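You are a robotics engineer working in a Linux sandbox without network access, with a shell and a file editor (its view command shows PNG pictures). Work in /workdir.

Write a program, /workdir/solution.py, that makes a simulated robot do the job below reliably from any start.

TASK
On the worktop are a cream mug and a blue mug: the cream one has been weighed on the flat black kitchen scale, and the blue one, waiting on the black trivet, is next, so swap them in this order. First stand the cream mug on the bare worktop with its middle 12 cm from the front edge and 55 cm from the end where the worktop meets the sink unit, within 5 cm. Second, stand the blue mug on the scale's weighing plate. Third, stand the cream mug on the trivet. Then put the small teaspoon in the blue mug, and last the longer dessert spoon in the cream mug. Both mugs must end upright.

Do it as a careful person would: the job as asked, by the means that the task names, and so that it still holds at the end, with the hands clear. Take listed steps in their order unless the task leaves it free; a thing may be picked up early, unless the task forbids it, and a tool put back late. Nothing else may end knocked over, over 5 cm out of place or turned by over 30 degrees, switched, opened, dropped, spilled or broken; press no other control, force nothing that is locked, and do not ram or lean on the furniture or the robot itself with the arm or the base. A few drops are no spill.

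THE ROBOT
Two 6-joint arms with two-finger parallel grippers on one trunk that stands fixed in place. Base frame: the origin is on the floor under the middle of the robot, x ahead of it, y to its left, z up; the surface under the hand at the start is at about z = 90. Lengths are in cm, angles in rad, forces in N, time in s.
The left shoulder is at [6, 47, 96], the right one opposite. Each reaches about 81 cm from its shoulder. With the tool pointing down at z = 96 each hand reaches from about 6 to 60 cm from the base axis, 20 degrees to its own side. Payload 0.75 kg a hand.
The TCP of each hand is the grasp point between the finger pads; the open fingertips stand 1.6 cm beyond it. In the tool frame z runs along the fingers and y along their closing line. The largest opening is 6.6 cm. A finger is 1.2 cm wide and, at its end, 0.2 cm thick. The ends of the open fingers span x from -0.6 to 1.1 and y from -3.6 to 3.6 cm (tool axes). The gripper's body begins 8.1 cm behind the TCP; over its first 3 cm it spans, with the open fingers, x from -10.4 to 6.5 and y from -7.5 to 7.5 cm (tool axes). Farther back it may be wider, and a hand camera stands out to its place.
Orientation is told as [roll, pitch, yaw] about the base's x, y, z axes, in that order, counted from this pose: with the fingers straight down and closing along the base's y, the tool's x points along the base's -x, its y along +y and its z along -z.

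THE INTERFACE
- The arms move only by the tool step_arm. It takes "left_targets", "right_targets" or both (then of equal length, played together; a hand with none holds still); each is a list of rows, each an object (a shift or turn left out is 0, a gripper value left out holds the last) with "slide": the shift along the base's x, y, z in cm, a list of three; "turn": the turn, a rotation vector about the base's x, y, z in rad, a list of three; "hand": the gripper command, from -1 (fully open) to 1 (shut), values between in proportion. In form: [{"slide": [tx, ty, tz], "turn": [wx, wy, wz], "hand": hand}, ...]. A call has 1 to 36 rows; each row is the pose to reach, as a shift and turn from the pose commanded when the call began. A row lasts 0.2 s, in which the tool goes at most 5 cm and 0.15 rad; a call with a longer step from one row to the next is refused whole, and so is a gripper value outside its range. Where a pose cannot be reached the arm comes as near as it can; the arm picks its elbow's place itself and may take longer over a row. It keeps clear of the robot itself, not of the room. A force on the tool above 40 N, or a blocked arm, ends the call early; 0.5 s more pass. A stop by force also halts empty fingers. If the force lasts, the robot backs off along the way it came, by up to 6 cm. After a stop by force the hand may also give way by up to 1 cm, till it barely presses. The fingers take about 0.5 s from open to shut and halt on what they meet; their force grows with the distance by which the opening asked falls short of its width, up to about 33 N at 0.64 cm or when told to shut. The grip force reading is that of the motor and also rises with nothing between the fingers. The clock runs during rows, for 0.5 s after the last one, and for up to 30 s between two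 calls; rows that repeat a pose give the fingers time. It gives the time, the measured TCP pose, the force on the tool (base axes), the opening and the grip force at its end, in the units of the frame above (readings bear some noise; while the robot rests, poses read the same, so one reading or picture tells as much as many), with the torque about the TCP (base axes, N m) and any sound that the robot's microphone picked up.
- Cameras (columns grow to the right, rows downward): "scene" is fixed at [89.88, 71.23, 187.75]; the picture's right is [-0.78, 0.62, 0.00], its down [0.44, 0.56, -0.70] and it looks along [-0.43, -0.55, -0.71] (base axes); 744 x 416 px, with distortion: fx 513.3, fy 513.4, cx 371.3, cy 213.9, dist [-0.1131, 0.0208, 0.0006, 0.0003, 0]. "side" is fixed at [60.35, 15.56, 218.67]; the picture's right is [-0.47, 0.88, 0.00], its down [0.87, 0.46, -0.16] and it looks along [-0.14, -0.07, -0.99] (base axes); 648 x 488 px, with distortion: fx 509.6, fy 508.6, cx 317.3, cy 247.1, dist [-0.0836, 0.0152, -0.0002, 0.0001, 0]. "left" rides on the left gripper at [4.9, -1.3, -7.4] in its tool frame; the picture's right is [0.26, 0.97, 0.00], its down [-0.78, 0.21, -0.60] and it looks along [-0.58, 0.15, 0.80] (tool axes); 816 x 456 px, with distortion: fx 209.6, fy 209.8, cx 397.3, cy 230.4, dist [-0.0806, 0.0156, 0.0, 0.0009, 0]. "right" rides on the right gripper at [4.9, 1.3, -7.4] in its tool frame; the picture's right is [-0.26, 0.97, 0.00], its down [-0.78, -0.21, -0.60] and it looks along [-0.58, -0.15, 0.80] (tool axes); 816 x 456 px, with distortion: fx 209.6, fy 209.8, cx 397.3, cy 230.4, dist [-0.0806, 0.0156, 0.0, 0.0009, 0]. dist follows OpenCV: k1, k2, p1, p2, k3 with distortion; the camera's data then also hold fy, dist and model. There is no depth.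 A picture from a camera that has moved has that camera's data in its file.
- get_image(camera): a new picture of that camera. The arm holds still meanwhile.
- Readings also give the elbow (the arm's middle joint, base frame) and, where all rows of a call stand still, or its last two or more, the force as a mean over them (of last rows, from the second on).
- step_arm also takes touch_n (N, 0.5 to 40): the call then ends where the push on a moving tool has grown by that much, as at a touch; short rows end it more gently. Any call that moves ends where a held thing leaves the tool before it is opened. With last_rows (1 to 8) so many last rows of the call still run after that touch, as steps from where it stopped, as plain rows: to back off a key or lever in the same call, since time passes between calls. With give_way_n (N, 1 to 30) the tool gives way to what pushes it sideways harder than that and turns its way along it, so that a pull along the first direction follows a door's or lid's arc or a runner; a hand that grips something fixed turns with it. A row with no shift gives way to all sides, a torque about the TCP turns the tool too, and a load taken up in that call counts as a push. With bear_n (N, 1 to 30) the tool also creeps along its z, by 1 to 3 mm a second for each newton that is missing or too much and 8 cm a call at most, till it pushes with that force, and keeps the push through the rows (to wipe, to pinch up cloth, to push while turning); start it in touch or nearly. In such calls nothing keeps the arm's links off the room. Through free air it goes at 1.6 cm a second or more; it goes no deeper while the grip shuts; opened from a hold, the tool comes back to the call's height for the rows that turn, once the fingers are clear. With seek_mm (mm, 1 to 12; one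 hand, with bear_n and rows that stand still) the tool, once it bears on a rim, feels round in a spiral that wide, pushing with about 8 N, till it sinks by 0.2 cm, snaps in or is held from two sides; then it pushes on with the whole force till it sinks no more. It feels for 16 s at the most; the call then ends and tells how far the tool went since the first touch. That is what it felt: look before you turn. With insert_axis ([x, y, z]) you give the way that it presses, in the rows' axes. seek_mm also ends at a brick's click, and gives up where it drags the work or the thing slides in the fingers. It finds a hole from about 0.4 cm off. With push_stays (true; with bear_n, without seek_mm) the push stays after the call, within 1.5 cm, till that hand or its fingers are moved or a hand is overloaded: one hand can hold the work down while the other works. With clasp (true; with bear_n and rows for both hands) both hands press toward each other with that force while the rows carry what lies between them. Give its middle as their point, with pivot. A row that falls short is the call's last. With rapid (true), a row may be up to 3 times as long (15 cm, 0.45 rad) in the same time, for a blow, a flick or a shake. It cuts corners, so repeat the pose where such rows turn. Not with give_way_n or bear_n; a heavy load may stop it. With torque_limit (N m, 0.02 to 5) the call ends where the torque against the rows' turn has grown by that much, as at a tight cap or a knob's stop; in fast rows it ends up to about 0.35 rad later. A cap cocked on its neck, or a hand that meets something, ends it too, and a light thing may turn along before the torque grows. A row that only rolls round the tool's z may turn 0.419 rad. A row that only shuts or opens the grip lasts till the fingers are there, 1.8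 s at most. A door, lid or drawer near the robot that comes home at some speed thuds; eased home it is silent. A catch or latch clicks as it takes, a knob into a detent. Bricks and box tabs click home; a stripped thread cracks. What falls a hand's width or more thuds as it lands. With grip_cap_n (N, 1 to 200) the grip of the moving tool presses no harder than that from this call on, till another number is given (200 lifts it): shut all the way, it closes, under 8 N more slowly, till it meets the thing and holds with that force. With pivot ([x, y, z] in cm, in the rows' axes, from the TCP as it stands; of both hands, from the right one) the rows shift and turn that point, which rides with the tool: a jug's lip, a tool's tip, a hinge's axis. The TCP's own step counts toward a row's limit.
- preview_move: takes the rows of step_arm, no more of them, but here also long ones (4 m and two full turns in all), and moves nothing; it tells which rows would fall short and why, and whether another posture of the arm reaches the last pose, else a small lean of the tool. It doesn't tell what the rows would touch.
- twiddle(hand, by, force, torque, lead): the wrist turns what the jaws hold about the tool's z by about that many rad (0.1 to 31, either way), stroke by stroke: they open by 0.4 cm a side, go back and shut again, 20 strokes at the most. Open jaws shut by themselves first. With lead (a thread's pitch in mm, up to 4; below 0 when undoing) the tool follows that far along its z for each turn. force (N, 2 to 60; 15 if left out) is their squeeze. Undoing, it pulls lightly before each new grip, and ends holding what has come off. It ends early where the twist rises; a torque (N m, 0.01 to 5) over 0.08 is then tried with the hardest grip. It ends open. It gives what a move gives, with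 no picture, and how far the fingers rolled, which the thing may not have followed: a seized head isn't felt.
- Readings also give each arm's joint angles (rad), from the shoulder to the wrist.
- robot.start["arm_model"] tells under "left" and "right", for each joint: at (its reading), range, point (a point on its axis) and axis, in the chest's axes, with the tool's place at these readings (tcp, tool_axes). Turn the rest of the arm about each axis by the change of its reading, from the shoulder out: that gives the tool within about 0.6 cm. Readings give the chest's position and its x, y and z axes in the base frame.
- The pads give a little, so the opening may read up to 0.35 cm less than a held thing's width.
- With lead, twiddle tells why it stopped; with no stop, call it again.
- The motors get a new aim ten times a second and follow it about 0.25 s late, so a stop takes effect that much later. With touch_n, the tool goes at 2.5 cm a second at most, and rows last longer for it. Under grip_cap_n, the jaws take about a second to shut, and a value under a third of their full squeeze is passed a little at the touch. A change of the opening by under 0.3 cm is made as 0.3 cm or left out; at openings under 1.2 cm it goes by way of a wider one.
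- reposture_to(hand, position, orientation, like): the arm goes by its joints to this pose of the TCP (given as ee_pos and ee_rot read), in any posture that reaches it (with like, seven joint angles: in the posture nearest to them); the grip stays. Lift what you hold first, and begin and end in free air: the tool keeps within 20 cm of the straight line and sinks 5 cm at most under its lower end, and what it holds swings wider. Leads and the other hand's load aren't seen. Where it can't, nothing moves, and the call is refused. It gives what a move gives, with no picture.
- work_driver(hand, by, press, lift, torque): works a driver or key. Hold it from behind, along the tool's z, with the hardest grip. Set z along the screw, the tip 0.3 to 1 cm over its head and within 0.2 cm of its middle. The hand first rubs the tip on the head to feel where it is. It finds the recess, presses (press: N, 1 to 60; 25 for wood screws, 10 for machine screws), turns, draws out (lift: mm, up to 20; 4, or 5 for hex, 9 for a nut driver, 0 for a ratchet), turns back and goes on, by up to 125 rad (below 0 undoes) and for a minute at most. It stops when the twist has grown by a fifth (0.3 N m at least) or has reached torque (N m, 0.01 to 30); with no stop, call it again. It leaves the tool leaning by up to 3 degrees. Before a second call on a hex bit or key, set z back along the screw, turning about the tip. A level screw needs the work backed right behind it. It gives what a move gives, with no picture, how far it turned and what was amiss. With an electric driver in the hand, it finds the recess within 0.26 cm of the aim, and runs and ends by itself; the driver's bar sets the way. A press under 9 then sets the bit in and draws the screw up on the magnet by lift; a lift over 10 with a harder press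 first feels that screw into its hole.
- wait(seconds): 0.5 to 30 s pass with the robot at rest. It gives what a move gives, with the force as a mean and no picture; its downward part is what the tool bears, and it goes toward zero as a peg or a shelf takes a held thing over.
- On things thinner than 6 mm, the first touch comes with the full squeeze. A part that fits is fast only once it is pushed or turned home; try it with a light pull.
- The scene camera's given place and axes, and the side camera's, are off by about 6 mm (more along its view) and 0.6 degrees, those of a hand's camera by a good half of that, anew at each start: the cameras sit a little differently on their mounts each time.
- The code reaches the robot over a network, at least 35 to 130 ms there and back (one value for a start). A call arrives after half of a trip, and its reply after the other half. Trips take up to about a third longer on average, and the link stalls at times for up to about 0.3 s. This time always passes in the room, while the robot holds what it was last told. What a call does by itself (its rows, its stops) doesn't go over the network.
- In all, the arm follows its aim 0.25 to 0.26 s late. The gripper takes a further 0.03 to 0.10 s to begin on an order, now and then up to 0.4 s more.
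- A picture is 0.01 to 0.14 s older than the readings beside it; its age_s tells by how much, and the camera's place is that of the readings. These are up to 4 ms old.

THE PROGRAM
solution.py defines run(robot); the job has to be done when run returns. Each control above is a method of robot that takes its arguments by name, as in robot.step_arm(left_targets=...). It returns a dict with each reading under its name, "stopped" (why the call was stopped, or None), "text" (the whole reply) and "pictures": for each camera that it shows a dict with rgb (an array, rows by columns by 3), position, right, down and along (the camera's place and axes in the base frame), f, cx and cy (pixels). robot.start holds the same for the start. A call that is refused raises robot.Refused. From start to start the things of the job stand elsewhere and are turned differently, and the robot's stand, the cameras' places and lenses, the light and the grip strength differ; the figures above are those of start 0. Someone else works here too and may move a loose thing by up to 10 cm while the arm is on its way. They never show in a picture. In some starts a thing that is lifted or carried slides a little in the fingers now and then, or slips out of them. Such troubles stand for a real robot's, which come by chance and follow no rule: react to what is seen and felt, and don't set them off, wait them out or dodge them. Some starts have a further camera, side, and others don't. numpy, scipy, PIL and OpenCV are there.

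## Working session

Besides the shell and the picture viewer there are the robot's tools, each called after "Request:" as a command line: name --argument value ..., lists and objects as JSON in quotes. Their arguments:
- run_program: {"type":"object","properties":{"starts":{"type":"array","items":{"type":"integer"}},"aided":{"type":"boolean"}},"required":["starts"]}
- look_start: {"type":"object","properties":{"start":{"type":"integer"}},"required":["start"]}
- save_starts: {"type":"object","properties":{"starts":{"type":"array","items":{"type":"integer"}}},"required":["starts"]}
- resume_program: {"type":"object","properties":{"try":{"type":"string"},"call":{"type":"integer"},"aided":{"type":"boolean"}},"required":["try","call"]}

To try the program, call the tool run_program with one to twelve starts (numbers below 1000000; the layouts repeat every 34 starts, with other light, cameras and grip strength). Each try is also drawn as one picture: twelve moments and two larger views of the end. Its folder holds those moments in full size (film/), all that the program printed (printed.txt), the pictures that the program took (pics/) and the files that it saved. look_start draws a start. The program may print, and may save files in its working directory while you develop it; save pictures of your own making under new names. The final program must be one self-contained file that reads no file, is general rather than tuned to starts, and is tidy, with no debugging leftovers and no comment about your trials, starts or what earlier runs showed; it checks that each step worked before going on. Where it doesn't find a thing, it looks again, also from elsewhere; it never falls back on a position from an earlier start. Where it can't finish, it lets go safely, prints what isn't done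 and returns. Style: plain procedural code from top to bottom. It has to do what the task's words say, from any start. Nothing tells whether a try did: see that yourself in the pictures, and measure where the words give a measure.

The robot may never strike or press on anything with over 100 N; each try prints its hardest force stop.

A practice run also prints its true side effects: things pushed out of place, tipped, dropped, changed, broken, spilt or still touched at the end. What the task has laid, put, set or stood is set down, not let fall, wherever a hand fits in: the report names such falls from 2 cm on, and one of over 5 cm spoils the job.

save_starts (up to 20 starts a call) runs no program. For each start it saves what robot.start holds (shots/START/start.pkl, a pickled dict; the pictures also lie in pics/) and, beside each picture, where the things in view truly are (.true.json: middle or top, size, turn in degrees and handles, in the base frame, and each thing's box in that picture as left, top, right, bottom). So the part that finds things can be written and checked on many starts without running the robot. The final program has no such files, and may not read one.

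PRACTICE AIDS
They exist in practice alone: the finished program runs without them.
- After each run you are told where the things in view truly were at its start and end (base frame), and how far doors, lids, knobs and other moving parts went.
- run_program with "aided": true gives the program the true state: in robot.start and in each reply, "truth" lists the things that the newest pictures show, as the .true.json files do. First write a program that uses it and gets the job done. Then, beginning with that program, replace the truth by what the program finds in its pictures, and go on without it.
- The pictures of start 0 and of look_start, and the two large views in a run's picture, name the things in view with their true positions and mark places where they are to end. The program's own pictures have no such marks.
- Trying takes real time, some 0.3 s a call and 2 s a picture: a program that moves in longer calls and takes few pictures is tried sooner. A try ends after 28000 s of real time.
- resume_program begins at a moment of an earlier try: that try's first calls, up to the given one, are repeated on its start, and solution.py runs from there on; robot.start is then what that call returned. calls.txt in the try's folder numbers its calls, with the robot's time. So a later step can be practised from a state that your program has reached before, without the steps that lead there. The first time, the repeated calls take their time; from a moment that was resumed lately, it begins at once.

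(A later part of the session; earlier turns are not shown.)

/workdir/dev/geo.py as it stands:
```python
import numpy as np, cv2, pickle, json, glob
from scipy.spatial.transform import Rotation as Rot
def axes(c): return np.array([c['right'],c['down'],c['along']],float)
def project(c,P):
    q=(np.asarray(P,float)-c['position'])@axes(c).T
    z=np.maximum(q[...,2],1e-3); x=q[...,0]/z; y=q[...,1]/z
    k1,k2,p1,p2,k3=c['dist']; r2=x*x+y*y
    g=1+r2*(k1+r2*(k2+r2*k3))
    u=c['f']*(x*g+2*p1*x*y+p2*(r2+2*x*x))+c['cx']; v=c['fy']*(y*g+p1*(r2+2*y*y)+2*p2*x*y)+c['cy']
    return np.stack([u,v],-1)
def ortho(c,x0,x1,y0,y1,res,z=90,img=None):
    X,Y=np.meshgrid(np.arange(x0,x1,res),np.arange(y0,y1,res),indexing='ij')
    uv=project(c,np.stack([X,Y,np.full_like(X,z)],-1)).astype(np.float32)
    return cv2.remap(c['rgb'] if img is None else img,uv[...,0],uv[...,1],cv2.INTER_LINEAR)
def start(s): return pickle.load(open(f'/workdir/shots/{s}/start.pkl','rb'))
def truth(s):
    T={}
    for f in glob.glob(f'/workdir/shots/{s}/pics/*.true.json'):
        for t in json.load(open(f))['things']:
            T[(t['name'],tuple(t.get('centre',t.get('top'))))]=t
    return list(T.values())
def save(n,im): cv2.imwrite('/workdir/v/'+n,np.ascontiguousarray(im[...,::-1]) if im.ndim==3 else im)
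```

```bash
cd /workdir && ls && wc -l src/* dev/*.py && cat src/a_head.py src/b_geom.py
```

```text
dev
pics
runs
shots
solution.py
src
start0
v
   32 src/a_head.py
  223 src/b_geom.py
  276 src/c_arm.py
   15 dev/an1.py
   22 dev/an2.py
   20 dev/an3.py
   37 dev/an4.py
   36 dev/an5.py
   42 dev/base.py
   33 dev/dbg.py
   27 dev/e1.py
   13 dev/e2.py
   35 dev/e3.py
   22 dev/geo.py
   19 dev/kin.py
    7 dev/offline.py
  112 dev/reg.py
   11 dev/sheet.py
   38 dev/tip.py
 1020 total
"""Swap two mugs between a kitchen scale and a trivet, then put a spoon in each.

The speckle of the worktop serves as a map: every hand picture is matched to it, which
gives the true pose of the hand and calibrates the arm. Things are found by fitting their
shapes to the pictures. Mugs are carried by a pinch on the rim, spoons by the handle's end.
Lengths are in cm and angles in rad, in the base frame.
"""
import cv2
import numpy as np
from scipy.optimize import least_squares
from scipy.spatial.transform import Rotation

HANDS = ("left", "right")
UP = np.array([0.0, 0.0, 1.0])
TOP = 90.0                          # height of the worktop
AREA = (14, 92, -70, 76)            # mapped part of its plane: x from, x to, y from, y to
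CELL = 0.2                          # cell size of the speckle map

JOINTS = [0, 1, 3, 4, 5, 6]         # the readings that belong to real joints
TOOL_DOWN = np.diag([-1.0, 1.0, -1.0])
FULL_OPENING = 6.6
FINGERTIP = 1.6                     # how far the fingers stand beyond the grasp point
FINGER_OUTLINE = np.array([[0.94, 4.32, -0.5], [0.52, 3.33, 1.6], [-0.45, 3.3, 1.6], [-0.82, 3.3, -0.5]])

MUG_RADIUS, MUG_WALL, MUG_HEIGHT, MUG_FLOOR, MUG_HANDLE = 3.9, 0.4, 9.5, 1.0, 7.7
STAND_HEIGHT = 1.8                  # of both the scale and the trivet


class Trouble(Exception):
    """A step cannot be done."""


# ---------------------------------------------------------------- geometry and cameras

def turn(vector):
    return Rotation.from_rotvec(vector).as_matrix()


def turn_of(matrix):
    return Rotation.from_matrix(matrix).as_rotvec()


def level(angle):
    """Level unit vector(s) at this heading."""
    return np.stack([np.cos(angle), np.sin(angle), np.zeros_like(angle)], -1)


def wrap(angle):
    return (angle + np.pi) % (2 * np.pi) - np.pi


def at_height(xy, z):
    xy = np.asarray(xy, float)[..., :2]
    return np.concatenate([xy, np.full(xy.shape[:-1] + (1,), z)], -1)


def length(vectors):
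    return np.linalg.norm(vectors, axis=-1)


def blur(image, sigma):
    return cv2.GaussianBlur(image, (0, 0), sigma)


def sample(image, pixels):
    """Values of an image at an array of (column, row) positions."""
    grid = pixels.reshape(-1, pixels.shape[-2], 2).astype(np.float32)
    values = cv2.remap(image, grid, None, cv2.INTER_LINEAR, borderMode=cv2.BORDER_REPLICATE)
    return values.reshape(pixels.shape[:-1] + image.shape[2:])


def climb(score, guess, spread, rounds=8, tries=300):
    """Maximise a vectorised score by a narrowing random search. Gives the place and its score."""
    random = np.random.default_rng(0)
    best, spread = np.array(guess, float), np.array(spread, float)
    for _ in range(rounds):
        trials = best + spread * random.standard_normal((tries, len(best)))
        trials[0] = best
        scores = score(trials)
        best, spread = trials[np.argmax(scores)], spread * 0.6
    return best, scores.max()


def camera_of(picture):
    u, _, vt = np.linalg.svd(np.array([picture["right"], picture["down"], picture["along"]], float))
    return {"rgb": np.ascontiguousarray(picture["rgb"], np.uint8), "axes": u @ vt,
            "position": np.array(picture["position"], float),
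            "focal": np.array([picture["f"], picture.get("fy", picture["f"])], float),
            "centre": np.array([picture["cx"], picture["cy"]], float),
            "dist": np.array(picture.get("dist", np.zeros(5)), float)}


def shifted(camera, change):
    """The camera turned by change[:3] and moved by change[3:]."""
    return dict(camera, axes=camera["axes"] @ turn(change[:3]).T, position=camera["position"] + change[3:])


def project(camera, points):
    local = (points - camera["position"]) @ camera["axes"].T
    depth = np.maximum(local[..., 2], 1e-3)
    x, y = local[..., 0] / depth, local[..., 1] / depth
    k1, k2, p1, p2, k3 = camera["dist"]
    r2 = np.minimum(x * x + y * y, 9.0)
    gain = 1 + r2 * (k1 + r2 * (k2 + r2 * k3))
    bent = np.stack([x * gain + 2 * p1 * x * y + p2 * (r2 + 2 * x * x),
                     y * gain + 2 * p2 * x * y + p1 * (r2 + 2 * y * y)], -1)
    return np.clip(bent * camera["focal"] + camera["centre"], -3000, 3000)


def in_picture(camera, pixels):
    rows, columns = camera["rgb"].shape[:2]
    return ((pixels > 1) & (pixels < [columns - 2, rows - 2])).all(-1)


def on_worktop(position, rays):
    return position[:2] + rays[:, :2] * (TOP - position[2]) / np.minimum(rays[:, 2:], -1e-3)


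def grid_of(box, cell, z):
    """Middles of the cells of a level box; rows run along x and columns along y."""
    xs = np.arange(box[0] + cell / 2, box[1], cell)
    ys = np.arange(box[2] + cell / 2, box[3], cell)
    return at_height(np.stack(np.meshgrid(xs, ys, indexing="ij"), -1), z)


def gray_of(camera):
    return cv2.cvtColor(camera["rgb"], cv2.COLOR_RGB2GRAY).astype(np.float32)


# ---------------------------------------------------------------- true camera poses from the speckle

def speckle(camera, box):
    """The fine pattern of the worktop as seen from above, at unit contrast; zero out of view."""
    pixels = project(camera, grid_of(box, CELL / 2, TOP))
    image = cv2.resize(sample(gray_of(camera), pixels), None, fx=0.5, fy=0.5, interpolation=cv2.INTER_AREA)
    fine = blur(image, 0.6) - blur(image, 2.0)
    return fine / np.sqrt(blur(fine * fine, 3) + 0.7) * in_picture(camera, pixels[::2, ::2])


def speckle_matches(camera, chart, search, box, step=3.0):
    """Patches of a picture: where its pose puts them, where the map has them, and how well they match."""
    pattern = speckle(camera, box)
    size, margin, stride = round(5.0 / CELL), round(search / CELL), round(step / CELL)
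    chart = np.pad(chart, margin)[round((box[0] - AREA[0]) / CELL):, round((box[2] - AREA[2]) / CELL):]
    found = []
    for i in range(0, pattern.shape[0] - size, stride):
        for j in range(0, pattern.shape[1] - size, stride):
            patch = pattern[i:i + size, j:j + size]
            if patch.std() < 0.6 or not patch.all():
                continue
            window = chart[i:i + size + 2 * margin, j:j + size + 2 * margin]
            fit = cv2.matchTemplate(window, patch, cv2.TM_CCORR) / (patch.size * patch.std())
            _, peak, _, (column, row) = cv2.minMaxLoc(fit)
            if peak < 0.36 or min(row, column) == 0 or max(row, column) == 2 * margin:
                continue
            near = fit[row - 1:row + 2, column - 1:column + 2]
            skew = (near[2, 0] + near[0, 2] - near[2, 2] - near[0, 0]) / 4
            bend = np.array([[2 * peak - near[0, 1] - near[2, 1], skew], [skew, 2 * peak - near[1, 0] - near[1, 2]]])
            if np.linalg.eigvalsh(bend)[0] < 0.06 * peak:
                continue
            fraction = np.linalg.solve(bend, [near[2, 1] - near[0, 1], near[1, 2] - near[1, 0]]) / 2
            seen = np.array([box[0], box[2]]) + (np.array([i, j]) + size / 2) * CELL
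            found.append([*seen, *(seen + (np.array([row, column]) - margin + fraction) * CELL), peak])
    found = np.array(found).reshape(-1, 5)
    return found[:, :2], found[:, 2:4], found[:, 4]


def box_seen(camera):
    """The part of the map that is near enough to a camera for its speckle to show."""
    x, y = np.round(camera["position"][:2])
    reach = 200 if camera["position"][2] > TOP + 60 else 45
    return max(AREA[0], x - reach), min(AREA[1], x + reach), max(AREA[2], y - reach), min(AREA[3], y + reach)


def slant_noise(rays):
    """Relative uncertainty of a point on the worktop that is seen along these rays."""
    return (0.6 + 0.25 * (length(rays) / rays[:, 2]) ** 2)[:, None]


def register(camera, chart, searches):
    """The camera at the pose where its picture matches the map, or None."""
    random = np.random.default_rng(0)
    prior = 1 / np.repeat([0.08, 1.5], 3)
    change = np.zeros(6)
    for search in searches:
        current = shifted(camera, change)
        seen, true, quality = speckle_matches(current, chart, search, box_seen(camera))
        if len(seen) < 6:
            return None
        rays = at_height(seen, TOP) - current["position"]
        noise, rays = slant_noise(rays), rays @ turn(change[:3])

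        def miss(x):
            return (on_worktop(camera["position"] + x[3:], rays @ turn(x[:3]).T) - true) / noise

        error = miss(change)
        slope = np.stack([(miss(change + 1e-4 * v) - error) / 1e-4 for v in np.eye(6)], -1)
        triples = random.choice(len(seen), (400, 3), p=quality ** 4 / (quality ** 4).sum())
        a, b = slope[triples].reshape(-1, 6, 6) / 0.1, error[triples].reshape(-1, 6, 1) / 0.1
        steps = -np.linalg.solve(a.mT @ a + np.diag(prior ** 2), a.mT @ b + (prior ** 2 * change)[:, None])[..., 0]
        tolerance = 0.15 + 0.05 * search
        left = length(error + np.einsum("nij,kj->kni", slope, steps))
        best = np.argmax(np.maximum(1 - (left / tolerance) ** 2, 0) @ quality)
        good, change = left[best] < tolerance, change + steps[best]
        for _ in range(2):
            fit = least_squares(lambda x: np.r_[miss(x)[good].ravel() / 0.05, x * prior], change, loss="soft_l1")
            change = fit.x
            good = length(miss(change)) < tolerance
    if good.sum() < max(12, 0.5 * len(good)):
        return None
    return dict(shifted(camera, change), doubt=4 * np.linalg.inv(fit.jac.T @ fit.jac))


def adjust_together(given, tools):
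    """Poses of all cameras at which their views of the worktop agree and stray least from those given."""
    changes = {name: np.zeros(6) for name in given}
    for searches in ((6, 1.6), (0.8,)):
        scene = shifted(given["scene"], changes["scene"])
        chart, pairs = speckle(scene, AREA), {}
        for name in sorted(set(given) - {"scene"}):
            camera = register(shifted(given[name], changes[name]), chart, searches)
            if camera is None:
                continue
            changes[name] = np.r_[turn_of(camera["axes"].T @ given[name]["axes"]),
                                  camera["position"] - given[name]["position"]]
            seen, true, _ = speckle_matches(camera, chart, 0.8, box_seen(camera), 3.0 if name in tools else 5.0)
            good = length(seen - true) < 0.35
            own = at_height(seen[good], TOP) - camera["position"]
            other = at_height(true[good], TOP) - scene["position"]
            pairs[name] = own @ turn(changes[name][:3]), other @ turn(changes["scene"][:3]), 0.03 * slant_noise(own)
        names = ["scene", *pairs]

        def misses(vector):
            trial = dict(zip(names, vector.reshape(-1, 6)))
            place = {name: given[name]["position"] + trial[name][3:] for name in names}
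            size = (place["scene"][2] - TOP) / (scene["position"][2] - TOP)
            parts = []
            for name, (own, other, noise) in pairs.items():
                gap = (on_worktop(place[name], own @ turn(trial[name][:3]).T)
                       - on_worktop(place["scene"], other @ turn(trial["scene"][:3]).T))
                parts.append((gap / noise / size).ravel())
            for name, x in trial.items():
                if name in tools:
                    lever = tools[name] - given[name]["position"]
                    parts += [x[:3] / 0.05, (x[3:] + turn(x[:3]) @ lever - lever) / 0.4]
                else:
                    parts += [x[:3] / 0.007, given[name]["axes"] @ x[3:] / [0.5, 0.5, 0.9]]
            return np.concatenate(parts)

        fit = least_squares(misses, np.concatenate([changes[name] for name in names]), loss="soft_l1", f_scale=2,
                            x_scale=np.tile(np.repeat([0.01, 1], 3), len(names)))
        changes.update(zip(names, fit.x.reshape(-1, 6)))
    return {name: shifted(given[name], changes[name]) for name in names}
```

```bash
cd /workdir && cat src/c_arm.py
```

```text
# ---------------------------------------------------------------- the arms

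def new_arm(start, hand):
    """Model and state of an arm.

    errors holds six joint offsets and the turn and shift of the camera on its mount, then a shift of the map.
    grip is the true grasp point in the frame of the tool that carries the camera.
    """
    model, chest = start["arm_model"][hand], np.array(start["chest position"], float)
    axes = np.array(model["axis"], float)[JOINTS]
    arm = {"at": np.array(model["at"])[JOINTS], "range": np.array(model["range"])[JOINTS],
           "axes": axes / length(axes)[:, None], "points": np.array(model["point"])[JOINTS] + chest,
           "tcp": np.array(model["tcp"]) + chest,
           "tool": Rotation.from_matrix(np.array(model["tool_axes"]).T).as_matrix(),
           "errors": np.zeros(15), "doubt": np.diag(np.repeat([0.012, 0.05, 0.006, 0.3, 0.3], 3) ** 2),
           "grip": np.zeros(3), "fingertips": [], "lag bias": np.zeros((2, 6)), "load": 0.0}
    arm["shoulder"] = arm["points"][1]
    take_reading(arm, start, hand)
    arm["command"] = arm["joints"] + lag_limits(arm, arm["joints"]).mean(0)
    camera = camera_of(start["pictures"][hand])
    position, rotation = chain(arm, arm["joints"])[:2]
    arm["mount"] = rotation.T @ (camera["position"] - position), camera["axes"] @ rotation
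    return arm


def take_reading(arm, reply, hand):
    arm["joints"] = np.array(reply[hand + "_joint angles"], float)[JOINTS]
    arm["opening"] = reply[hand + "_width"]


def chain(arm, joints):
    """Position and rotation of the tool, and axes and points of the joints, by the nominal model."""
    rotation, shift, axes, points = np.eye(3), np.zeros(3), [], []
    for axis, point, step in zip(arm["axes"], arm["points"], turn(arm["axes"] * (joints - arm["at"])[:, None])):
        axes.append(rotation @ axis)
        points.append(rotation @ point + shift)
        shift, rotation = shift + rotation @ (point - step @ point), rotation @ step
    return rotation @ arm["tcp"] + shift, rotation @ arm["tool"], np.array(axes), np.array(points)


def true_chain(arm, joints, point):
    """As chain, but calibrated, and for a given point of the tool."""
    errors = arm["errors"]
    position, rotation, axes, points = chain(arm, joints + errors[:6])
    position = position + rotation @ errors[9:12] + errors[12:]
    rotation = rotation @ turn(errors[6:9])
    return position + rotation @ point, rotation, axes, points


def pose(arm):
    """True position of the grasp point and true rotation of the tool."""
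    return true_chain(arm, arm["joints"], arm["grip"])[:2]


def solve(arm, position, rotation, joints):
    """Joint readings near the given ones that put the grasp point at this pose, and by how much they miss it."""
    for _ in range(40):
        here, facing, axes, points = true_chain(arm, joints, arm["grip"])
        miss = np.r_[position - here, 20 * turn_of(rotation @ facing.T)]
        if length(miss) < 0.01:
            break
        slope = np.vstack([np.cross(axes, here - points).T, 20 * axes.T])
        step = np.linalg.solve(slope.T @ slope + np.diag([0.5, 0.5, 0.5, 8, 0.5, 8]), slope.T @ miss)
        joints = np.clip(joints + np.clip(step, -0.3, 0.3), *joint_limits(arm))
    return joints, length(miss)


def joint_limits(arm):
    """Limits with a margin; the elbow always keeps some bend."""
    low, high = arm["range"][:, 0] + 0.02, arm["range"][:, 1] - 0.02
    low[2] = 0.52
    return low, high


def heading_to(arm, point):
    return np.arctan2(point[1] - arm["shoulder"][1], point[0] - arm["shoulder"][0])


def reach_to(arm, point):
    return length(point[:2] - arm["shoulder"][:2])


def facing(arm, point, tilt, roll=0.0):
    """Rotation of a tool at this point whose fingers lean outward by tilt from straight down."""
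    return turn(UP * heading_to(arm, point)) @ turn([0, -tilt, 0]) @ turn(UP * roll) @ TOOL_DOWN


def posture(arm, position, rotation):
    """Joint readings for a pose, with the elbow up and the forearm unrolled, and their miss."""
    heading = heading_to(arm, position)
    local = turn(-UP * heading) @ rotation
    tilt = np.arctan2(local[0, 2], -local[2, 2])
    roll = turn_of(turn([0, tilt, 0]) @ local @ TOOL_DOWN)[2]
    sign = np.sign(arm["axes"][:, 2])
    guess = np.array([heading * sign[0], 0.2, 1.3, 0, np.pi - 1.5 - tilt, roll * sign[5]])
    guess[3:] -= arm["errors"][3:6]
    return solve(arm, position, rotation, guess)


def can_reach(arm, position, rotation):
    return posture(arm, position, rotation)[1] < 0.15


def lag_limits(arm, joints):
    """How far each joint's command must lead it to move it backward (row 0) or forward (row 1).

    Friction holds the shoulder and the elbow back in proportion to the weight that they lift.
    """
    position, _, _, points = chain(arm, joints)
    tool, elbow, wrist = (reach_to(arm, point) for point in (position, points[2], points[4]))
    elbow = np.copysign(elbow, joints[1] + 0.2)
    limits = np.array([[-1.5, -0.75 * (tool + wrist) / 2, -0.62 * ((tool + wrist) / 2 - elbow), -3, -5, -5],
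                       [1.5, 2, 1, 3, 5, 5]])
    limits[:, [1, 2, 4]] -= arm["load"] * np.array([[0.25], [0.1]]) * [tool, tool - elbow, 3 * (tool - wrist)]
    return limits / 1000 + arm["lag bias"]


def path_to(arm, position, rotation, speed):
    """Joint readings, one set a row, on an easy way round the shoulder to a pose."""
    start, here = arm["joints"], pose(arm)[0]
    goal, miss = posture(arm, position, rotation)
    if miss > 1.0:
        raise Trouble("a place is out of reach")
    swing = turn_of(rotation @ pose(arm)[1].T)
    count = int(1.5 * max(length(position - here) / speed, np.abs(goal - start).max() / (0.06 * speed),
                          length(swing) / (0.035 * speed))) + 1
    first, last = (np.array([heading_to(arm, p), reach_to(arm, p), p[2]]) for p in (here, position))
    path = []
    for share in (1 - np.cos(np.linspace(0, np.pi, count + 1)[1:-1])) / 2:
        heading, reach, z = first + share * (last - first)
        between = start + share * (goal - start)
        point = at_height(arm["shoulder"] + reach * level(heading), z)
        path.append(solve(arm, point, true_chain(arm, between, arm["grip"])[1], between)[0])
    return path + [goal]


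def commands_for(arm, path):
    """Joint commands that make the soft joints follow a path, in steps that a row allows."""
    commands, before, lag = [arm["command"]], arm["joints"], arm["command"] - arm["joints"]
    for joints in path:
        limits, step = lag_limits(arm, joints), joints - before
        moving = np.abs(step) > 0.002
        lag = np.where(moving, np.where(step > 0, limits[1], limits[0]), lag)
        before = np.where(moving, joints, before)
        previous, command = commands[-1], before + lag
        (p0, r0), (p1, r1) = chain(arm, previous)[:2], chain(arm, command)[:2]
        parts = int(max(length(p1 - p0) / 4.5, length(turn_of(r1 @ r0.T)) / 0.135)) + 1
        commands += [previous + (command - previous) * (k + 1) / parts for k in range(parts)]
    return commands[1:]


def step(world, hand, rows, **options):
    reply = world["robot"].step_arm(**{hand + "_targets": rows}, **options)
    for name, arm in world["arms"].items():
        take_reading(arm, reply, name)
    return reply


def follow(world, hand, path, learn):
    """Run along a path. Gives why the arm stopped early, or None."""
    arm = world["arms"][hand]
    commands = commands_for(arm, path)
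    commands.append(commands[-1])
    approach = path[-1] - ([arm["joints"]] + path)[int(0.6 * len(path))]
    for first in range(0, len(commands), 36):
        origin, base = chain(arm, arm["command"])[:2]
        part = commands[first:first + 36]
        rows = [{"slide": (p - origin).tolist(), "turn": turn_of(r @ base.T).tolist()}
                for p, r, _, _ in (chain(arm, command) for command in part)]
        stopped = step(world, hand, rows)["stopped"]
        arm["command"] = part[-1]
        if stopped:
            arm["command"] = arm["joints"] + lag_limits(arm, arm["joints"]).mean(0)
            return stopped
    if learn:
        surprise = np.clip(arm["command"] - arm["joints"] - lag_limits(arm, arm["joints"]), -0.015, 0.015)
        for joint in (0, 1, 2, 4):
            if abs(approach[joint]) > 0.002:
                side = int(approach[joint] > 0)
                arm["lag bias"][side, joint] += 0.7 * surprise[side, joint]
    return None


def move(world, hand, position, rotation, speed=3.5, within=None, free=True):
    """Bring the grasp point to a true pose; with within, correct till it is that near.

    free is False where the way may end against something. Gives why the arm stopped early, or None.
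    """
    arm = world["arms"][hand]
    for _ in range(4):
        stopped = follow(world, hand, path_to(arm, position, rotation, speed), free)
        if stopped or within is None or length(pose(arm)[0] - position) < within:
            break
    return stopped


def set_opening(world, hand, opening):
    step(world, hand, [{"hand": float(np.clip(1 - 2 * opening / FULL_OPENING, -1, 1))}])


# ---------------------------------------------------------------- taking pictures

def hand_view(world, hand, picture):
    """A hand camera's picture with its true pose. A match with the map also improves the arm's calibration."""
    arm = world["arms"][hand]
    position, rotation, axes, points = true_chain(arm, arm["joints"], arm["mount"][0])
    expected = dict(camera_of(picture), position=position, axes=arm["mount"][1] @ rotation.T, hand=hand)
    camera = (register(expected, world["map"], (1.6, 0.8)) if arm.get("calibrated") else None) \
        or register(expected, world["map"], (6, 1.6, 0.8))
    if camera is not None:
        lever = position - true_chain(arm, arm["joints"], np.zeros(3))[0]
        slope = np.block([[axes.T, rotation, np.zeros((3, 6))],
                          [np.cross(axes, position - points).T, np.cross(rotation.T, lever).T, rotation, np.eye(3)]])
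        surprise = np.r_[turn_of(camera["axes"].T @ expected["axes"]), camera["position"] - position]
        doubt = arm["doubt"] + np.diag(np.repeat([0.001, 0.003, 0.002, 0.01, 0.05], 3) ** 2)
        noise = camera["doubt"] + np.diag(np.repeat([0.001, 0.03], 3) ** 2)
        gain = doubt @ slope.T @ np.linalg.inv(slope @ doubt @ slope.T + noise)
        arm["errors"], arm["doubt"] = arm["errors"] + gain @ surprise, doubt - gain @ slope @ doubt
        arm["calibrated"] = True
        position, rotation = true_chain(arm, arm["joints"], arm["mount"][0])[:2]
    camera = dict(expected, position=position, axes=arm["mount"][1] @ rotation.T, matched=camera is not None)
    if arm["opening"] > FULL_OPENING - 0.1 and len(arm["fingertips"]) < 7:
        find_fingertips(arm, camera)
    return camera


def find_fingertips(arm, camera):
    """Fit the outline of the open fingers, to learn where they are from the camera."""
    origin, rotation = true_chain(arm, arm["joints"], np.zeros(3))[:2]
    image = blur(np.log(gray_of(camera) + 8), 0.8)

    def contrast(shifts):
        total = 0
        for side in (-1, 1):
            corners = project(camera, (FINGER_OUTLINE * [1, side, 1] + shifts[:, None]) @ rotation.T + origin)
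            runs = np.diff(corners, axis=1)[:, :, None]
            outward = side * runs[..., ::-1] * [-1, 1] / length(runs)[..., None]
            edge = corners[:, :-1, None] + runs * np.linspace(0.08, 0.92, 10)[:, None]
            total = total + np.tanh(sample(image, edge + outward) - sample(image, edge - outward)).mean((1, 2))
        return total / 2

    shift, score = climb(contrast, [0.33, 0, 0.1], [0.35] * 3, tries=500)
    if score > 0.3:
        arm["fingertips"].append(np.r_[shift, score])
        fits = np.array(arm["fingertips"])
        arm["grip"] = np.median(fits[fits[:, 3] > 0.85 * fits[:, 3].max(), :3], axis=0)


def look(world, name):
    """A new picture of a camera, with its true pose."""
    picture = world["robot"].get_image(camera=name)["pictures"][name]
    if name in HANDS:
        return hand_view(world, name, picture)
    return dict(world["fixed"][name], rgb=camera_of(picture)["rgb"])


def speckle_map(cameras):
    patterns = np.array([speckle(camera, AREA) for camera in cameras])
    return (patterns.sum(0) / np.sqrt(np.maximum((patterns != 0).sum(0), 1) ** 1.75)).astype(np.float32)


def set_up(robot):
    """Calibrate the cameras and the arms from the first pictures. Gives the world and those views."""
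    start = robot.start
    pictures = dict(start["pictures"])
    for name in ("scene", *HANDS):
        if name not in pictures:
            pictures[name] = robot.get_image(camera=name)["pictures"][name]
    given = {name: camera_of(picture) for name, picture in pictures.items()}
    cameras = adjust_together(given, {hand: np.array(start[hand + "_ee_pos"]) for hand in HANDS})
    world = {"robot": robot, "fixed": {name: camera for name, camera in cameras.items() if name not in HANDS},
             "arms": {hand: new_arm(dict(start, pictures=pictures), hand) for hand in HANDS}}
    world["map"] = speckle_map(world["fixed"].values())
    return world, [*world["fixed"].values(), *(hand_view(world, hand, pictures[hand]) for hand in HANDS)]
```

```bash
cd /workdir && cat dev/dbg.py dev/e3.py dev/offline.py dev/sheet.py
```

```text
import pickle, time
np.set_printoptions(linewidth=200,suppress=True,precision=2)
LOGF=open('log.txt','w'); CALLS=[]; LAST={}
def say(*a): print(*a,file=LOGF); LOGF.flush()
class Rec:
    def __init__(s,r): s.r=r; s.start=r.start; s.Refused=r.Refused; CALLS.append(('start',{},r.start)); LAST['truth']=r.start.get('truth')
    def __getattr__(s,n):
        def f(**k):
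            r=getattr(s.r,n)(**k); CALLS.append((n,k,{a:b for a,b in r.items() if a not in('pictures','text')}))
            if r.get('truth') is not None: LAST['truth']=r['truth']
            if 'clock' in r: LAST['r']=r
            if r.get('stopped'): say('   STOP',len(CALLS)-1,r['stopped'])
            extra=[a for a in r if 'sound' in a or 'heard' in a]
            if extra: say('   SOUND',[r[a] for a in extra])
            return r
        return f
def dump(): pickle.dump(CALLS,open('calls.pkl','wb'))
def tr(name): return [t for t in LAST['truth'] or [] if t['name']==name]
def mugs_true():
    out=[]
    for t in tr('mug'):
        c=np.array(t['centre'],float); c-=1.85*level(np.radians(t['yaw'])); out.append((c,t['yaw'],t['tilt'],t['foot_top_z']))
    return out
_move=move
def move(world,hand,position,rotation,*a,**k):
    n=len(CALLS); s=_move(world,hand,position,rotation,*a,**k); arm=world['arms'][hand]; p,R=pose(arm)
    say(f'  move {hand[0]} #{len(CALLS)-1} x{len(CALLS)-n} t={LAST["r"]["clock"]}',np.array(position),'err',p-position,np.degrees(turn_of(R@rotation.T)).round(1),'lag',((arm['command']-arm['joints'])*1000).round(),'w',arm['opening'],'F',LAST['r'][hand+'_ft_force'])
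    return s
_hv=hand_view
def hand_view(world,hand,picture):
    arm=world['arms'][hand]; p0,R0=pose(arm); c=_hv(world,hand,picture); p,R=pose(arm)
    say(f'  view {hand[0]} #{len(CALLS)-1}',c['matched'],'dp',p-p0,'dr',np.degrees(turn_of(R@R0.T)).round(1),'grip',arm['grip'])
    return c
def rim_pose(arm,centre,rim,tilt,side,depth):
    # depth: insertion along the finger
    a=heading_to(arm,centre)
    near=-0.7/np.cos(tilt); far=depth*np.sin(tilt)+0.5*np.cos(tilt)
    half=(far-near)/2; inner=np.sqrt((MUG_RADIUS-MUG_WALL)**2-half**2); lat=(inner+MUG_RADIUS)/2
    a+=side*np.arcsin(lat/reach_to(arm,centre))
    u,n=level(a),level(a+np.pi/2)*side
    p=at_height(centre,rim)+n*lat+u*((depth-FINGERTIP)*np.sin(tilt)-(far+near)/2)-UP*(depth-FINGERTIP)*np.cos(tilt)
    return p,facing(arm,p,tilt)
def run(robot):
    robot=Rec(robot)
    world,views=set_up(robot)
    h='left'; arm=world['arms'][h]; o='right'; oa=world['arms'][o]
    c=[m for m in mugs_true()]; c=max(c,key=lambda m:m[0][1])[0]; say('mug',c)
    p=np.array([33,-12,108.]); move(world,o,p+8*UP,facing(oa,p,0.3)); look(world,o); move(world,o,p,facing(oa,p,0.7)); look(world,o)
    for tilt,depth in ((30,3.0),(45,3.2),(55,3.4),(62,3.6)):
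        tilt=np.radians(tilt)
        g,R=rim_pose(arm,c,101.3,tilt,1,depth)
        set_opening(world,h,6.6)
        hov=g+UP*6-level(heading_to(arm,g))*4
        if pose(arm)[0][2]>112: move(world,h,hov+4*UP,R)
        move(world,h,hov,R,within=0.4); look(world,h)
        set_opening(world,h,3.6)
        move(world,h,g+3*UP,R,within=0.25)
        move(world,h,g,R,speed=1.5,within=0.2); look(world,h)
        set_opening(world,h,0); say('closed',arm['opening'],LAST['r'][h+'_grasp_force']); look(world,o); say(mugs_true())
        arm['load']=1
        move(world,h,g+3*UP,R,speed=1.5); look(world,h); look(world,o); say('lifted',mugs_true())
        q=g+3*UP-8*level(heading_to(arm,g))
        move(world,h,q,R,speed=2); move(world,h,g+3*UP,R,speed=2);  look(world,o); say('carried',mugs_true())
        move(world,h,g-0.2*UP,R,speed=1,free=False); look(world,o); say('down',mugs_true())
        set_opening(world,h,3.6); arm['load']=0
        move(world,h,g+5*UP,R,speed=1.5); look(world,o); say('released',mugs_true())
        c=max(mugs_true(),key=lambda m:m[0][1])[0]
    dump()
import sys; sys.path.insert(0,'/workdir/dev')
import glob, pickle, json
exec(''.join(open(f).read() for f in sorted(glob.glob('/workdir/src/[a-y]_*.py'))))
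from geo import start, truth, save
np.set_printoptions(linewidth=200,suppress=True,precision=2)
class Fake:
    def __init__(s,st): s.start=st
import sys
from PIL import Image, ImageDraw
out=sys.argv[1]; cols=int(sys.argv[2]); sc=float(sys.argv[3]); fs=sys.argv[4:]
ims=[Image.open(f).convert('RGB') for f in fs]
ims=[i.resize((int(i.width*sc),int(i.height*sc)),Image.LANCZOS) for i in ims]
w=max(i.width for i in ims); h=max(i.height for i in ims)
W=Image.new('RGB',(w*cols,h*((len(ims)+cols-1)//cols)))
for k,(i,f) in enumerate(zip(ims,fs)):
    ImageDraw.Draw(i).text((4,4),f.split('/')[-1],fill=(255,0,0))
    W.paste(i,((k%cols)*w,(k//cols)*h))
W.save(out)
```

Request:
run_program --starts '[0]' --aided true

```text
start 0: the program ran to its end; ended at 105 s after 91 calls; force stops 0; side effects: none; picture: runs/006_start0/film.png
truly, at the start (base frame, cm): mug middle [49.8, 9.3, 96.5], turned -90.0 degrees; clear worktop end top [55.0, 24.0, 90.0], turned -90.0 degrees; mug middle [50.0, -8.7, 96.5], turned -90.0 degrees; kitchen scale pan top [49.8, 11.1, 91.8], turned -90.0 degrees; trivet top [50.0, -6.9, 91.8], turned -90.0 degrees; teaspoon middle [28.8, 25.0, 90.7], turned 156.0 degrees; spoon middle [29.9, -18.7, 90.9], turned 174.0 degrees; new carbon filter middle [63.0, -55.0, 90.3], its own corners [[45.1, -29.0, 90.4], [45.2, -81.2, 90.4], [80.9, -81.2, 90.4], [81.0, -28.9, 90.4]], 100% lying open; top drawer unit drawer middle [45.7, -57.7, 77.8], slid to 0.0 (shut 0.0, open 47.5); new grease filter middle [63.0, -55.0, 90.1], its own corners [[45.1, -29.0, 90.1], [45.2, -81.2, 90.1], [80.9, -81.2, 90.1], [80.9, -28.9, 90.1]], 100% lying open
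truly, at the end (base frame, cm): mug middle [53.4, 7.3, 96.5], turned -46.0 degrees; clear worktop end top [55.0, 24.0, 90.0], turned -90.0 degrees; mug middle [50.0, -8.7, 96.5], turned -90.0 degrees; kitchen scale pan top [49.8, 11.1, 91.8], turned -90.0 degrees; trivet top [50.0, -6.9, 91.8], turned -90.0 degrees; teaspoon middle [28.8, 25.0, 90.7], turned 156.0 degrees; spoon middle [29.9, -18.7, 90.9], turned 174.0 degrees; kitchen scale middle [48.0, 11.1, 90.9], turned -90.0 degrees; kitchen scale tare button middle [39.4, 5.6, 91.9], slid to -0.0 (shut 0.0, open 0.2); trivet middle [50.0, -6.9, 90.9], turned -90.0 degrees; saucepan middle [93.5, 15.1, 96.7], turned -90.0 degrees
truly, parts that move: top drawer unit drawer slides from 0 (shut) to 475 (open) mm: 0 at the start, 0 to 0 on the way, 0 at the end; kitchen scale tare button slides from 0 (shut) to 2 (open) mm: -0 at the start, -0 to -0 on the way, -0 at the end
```

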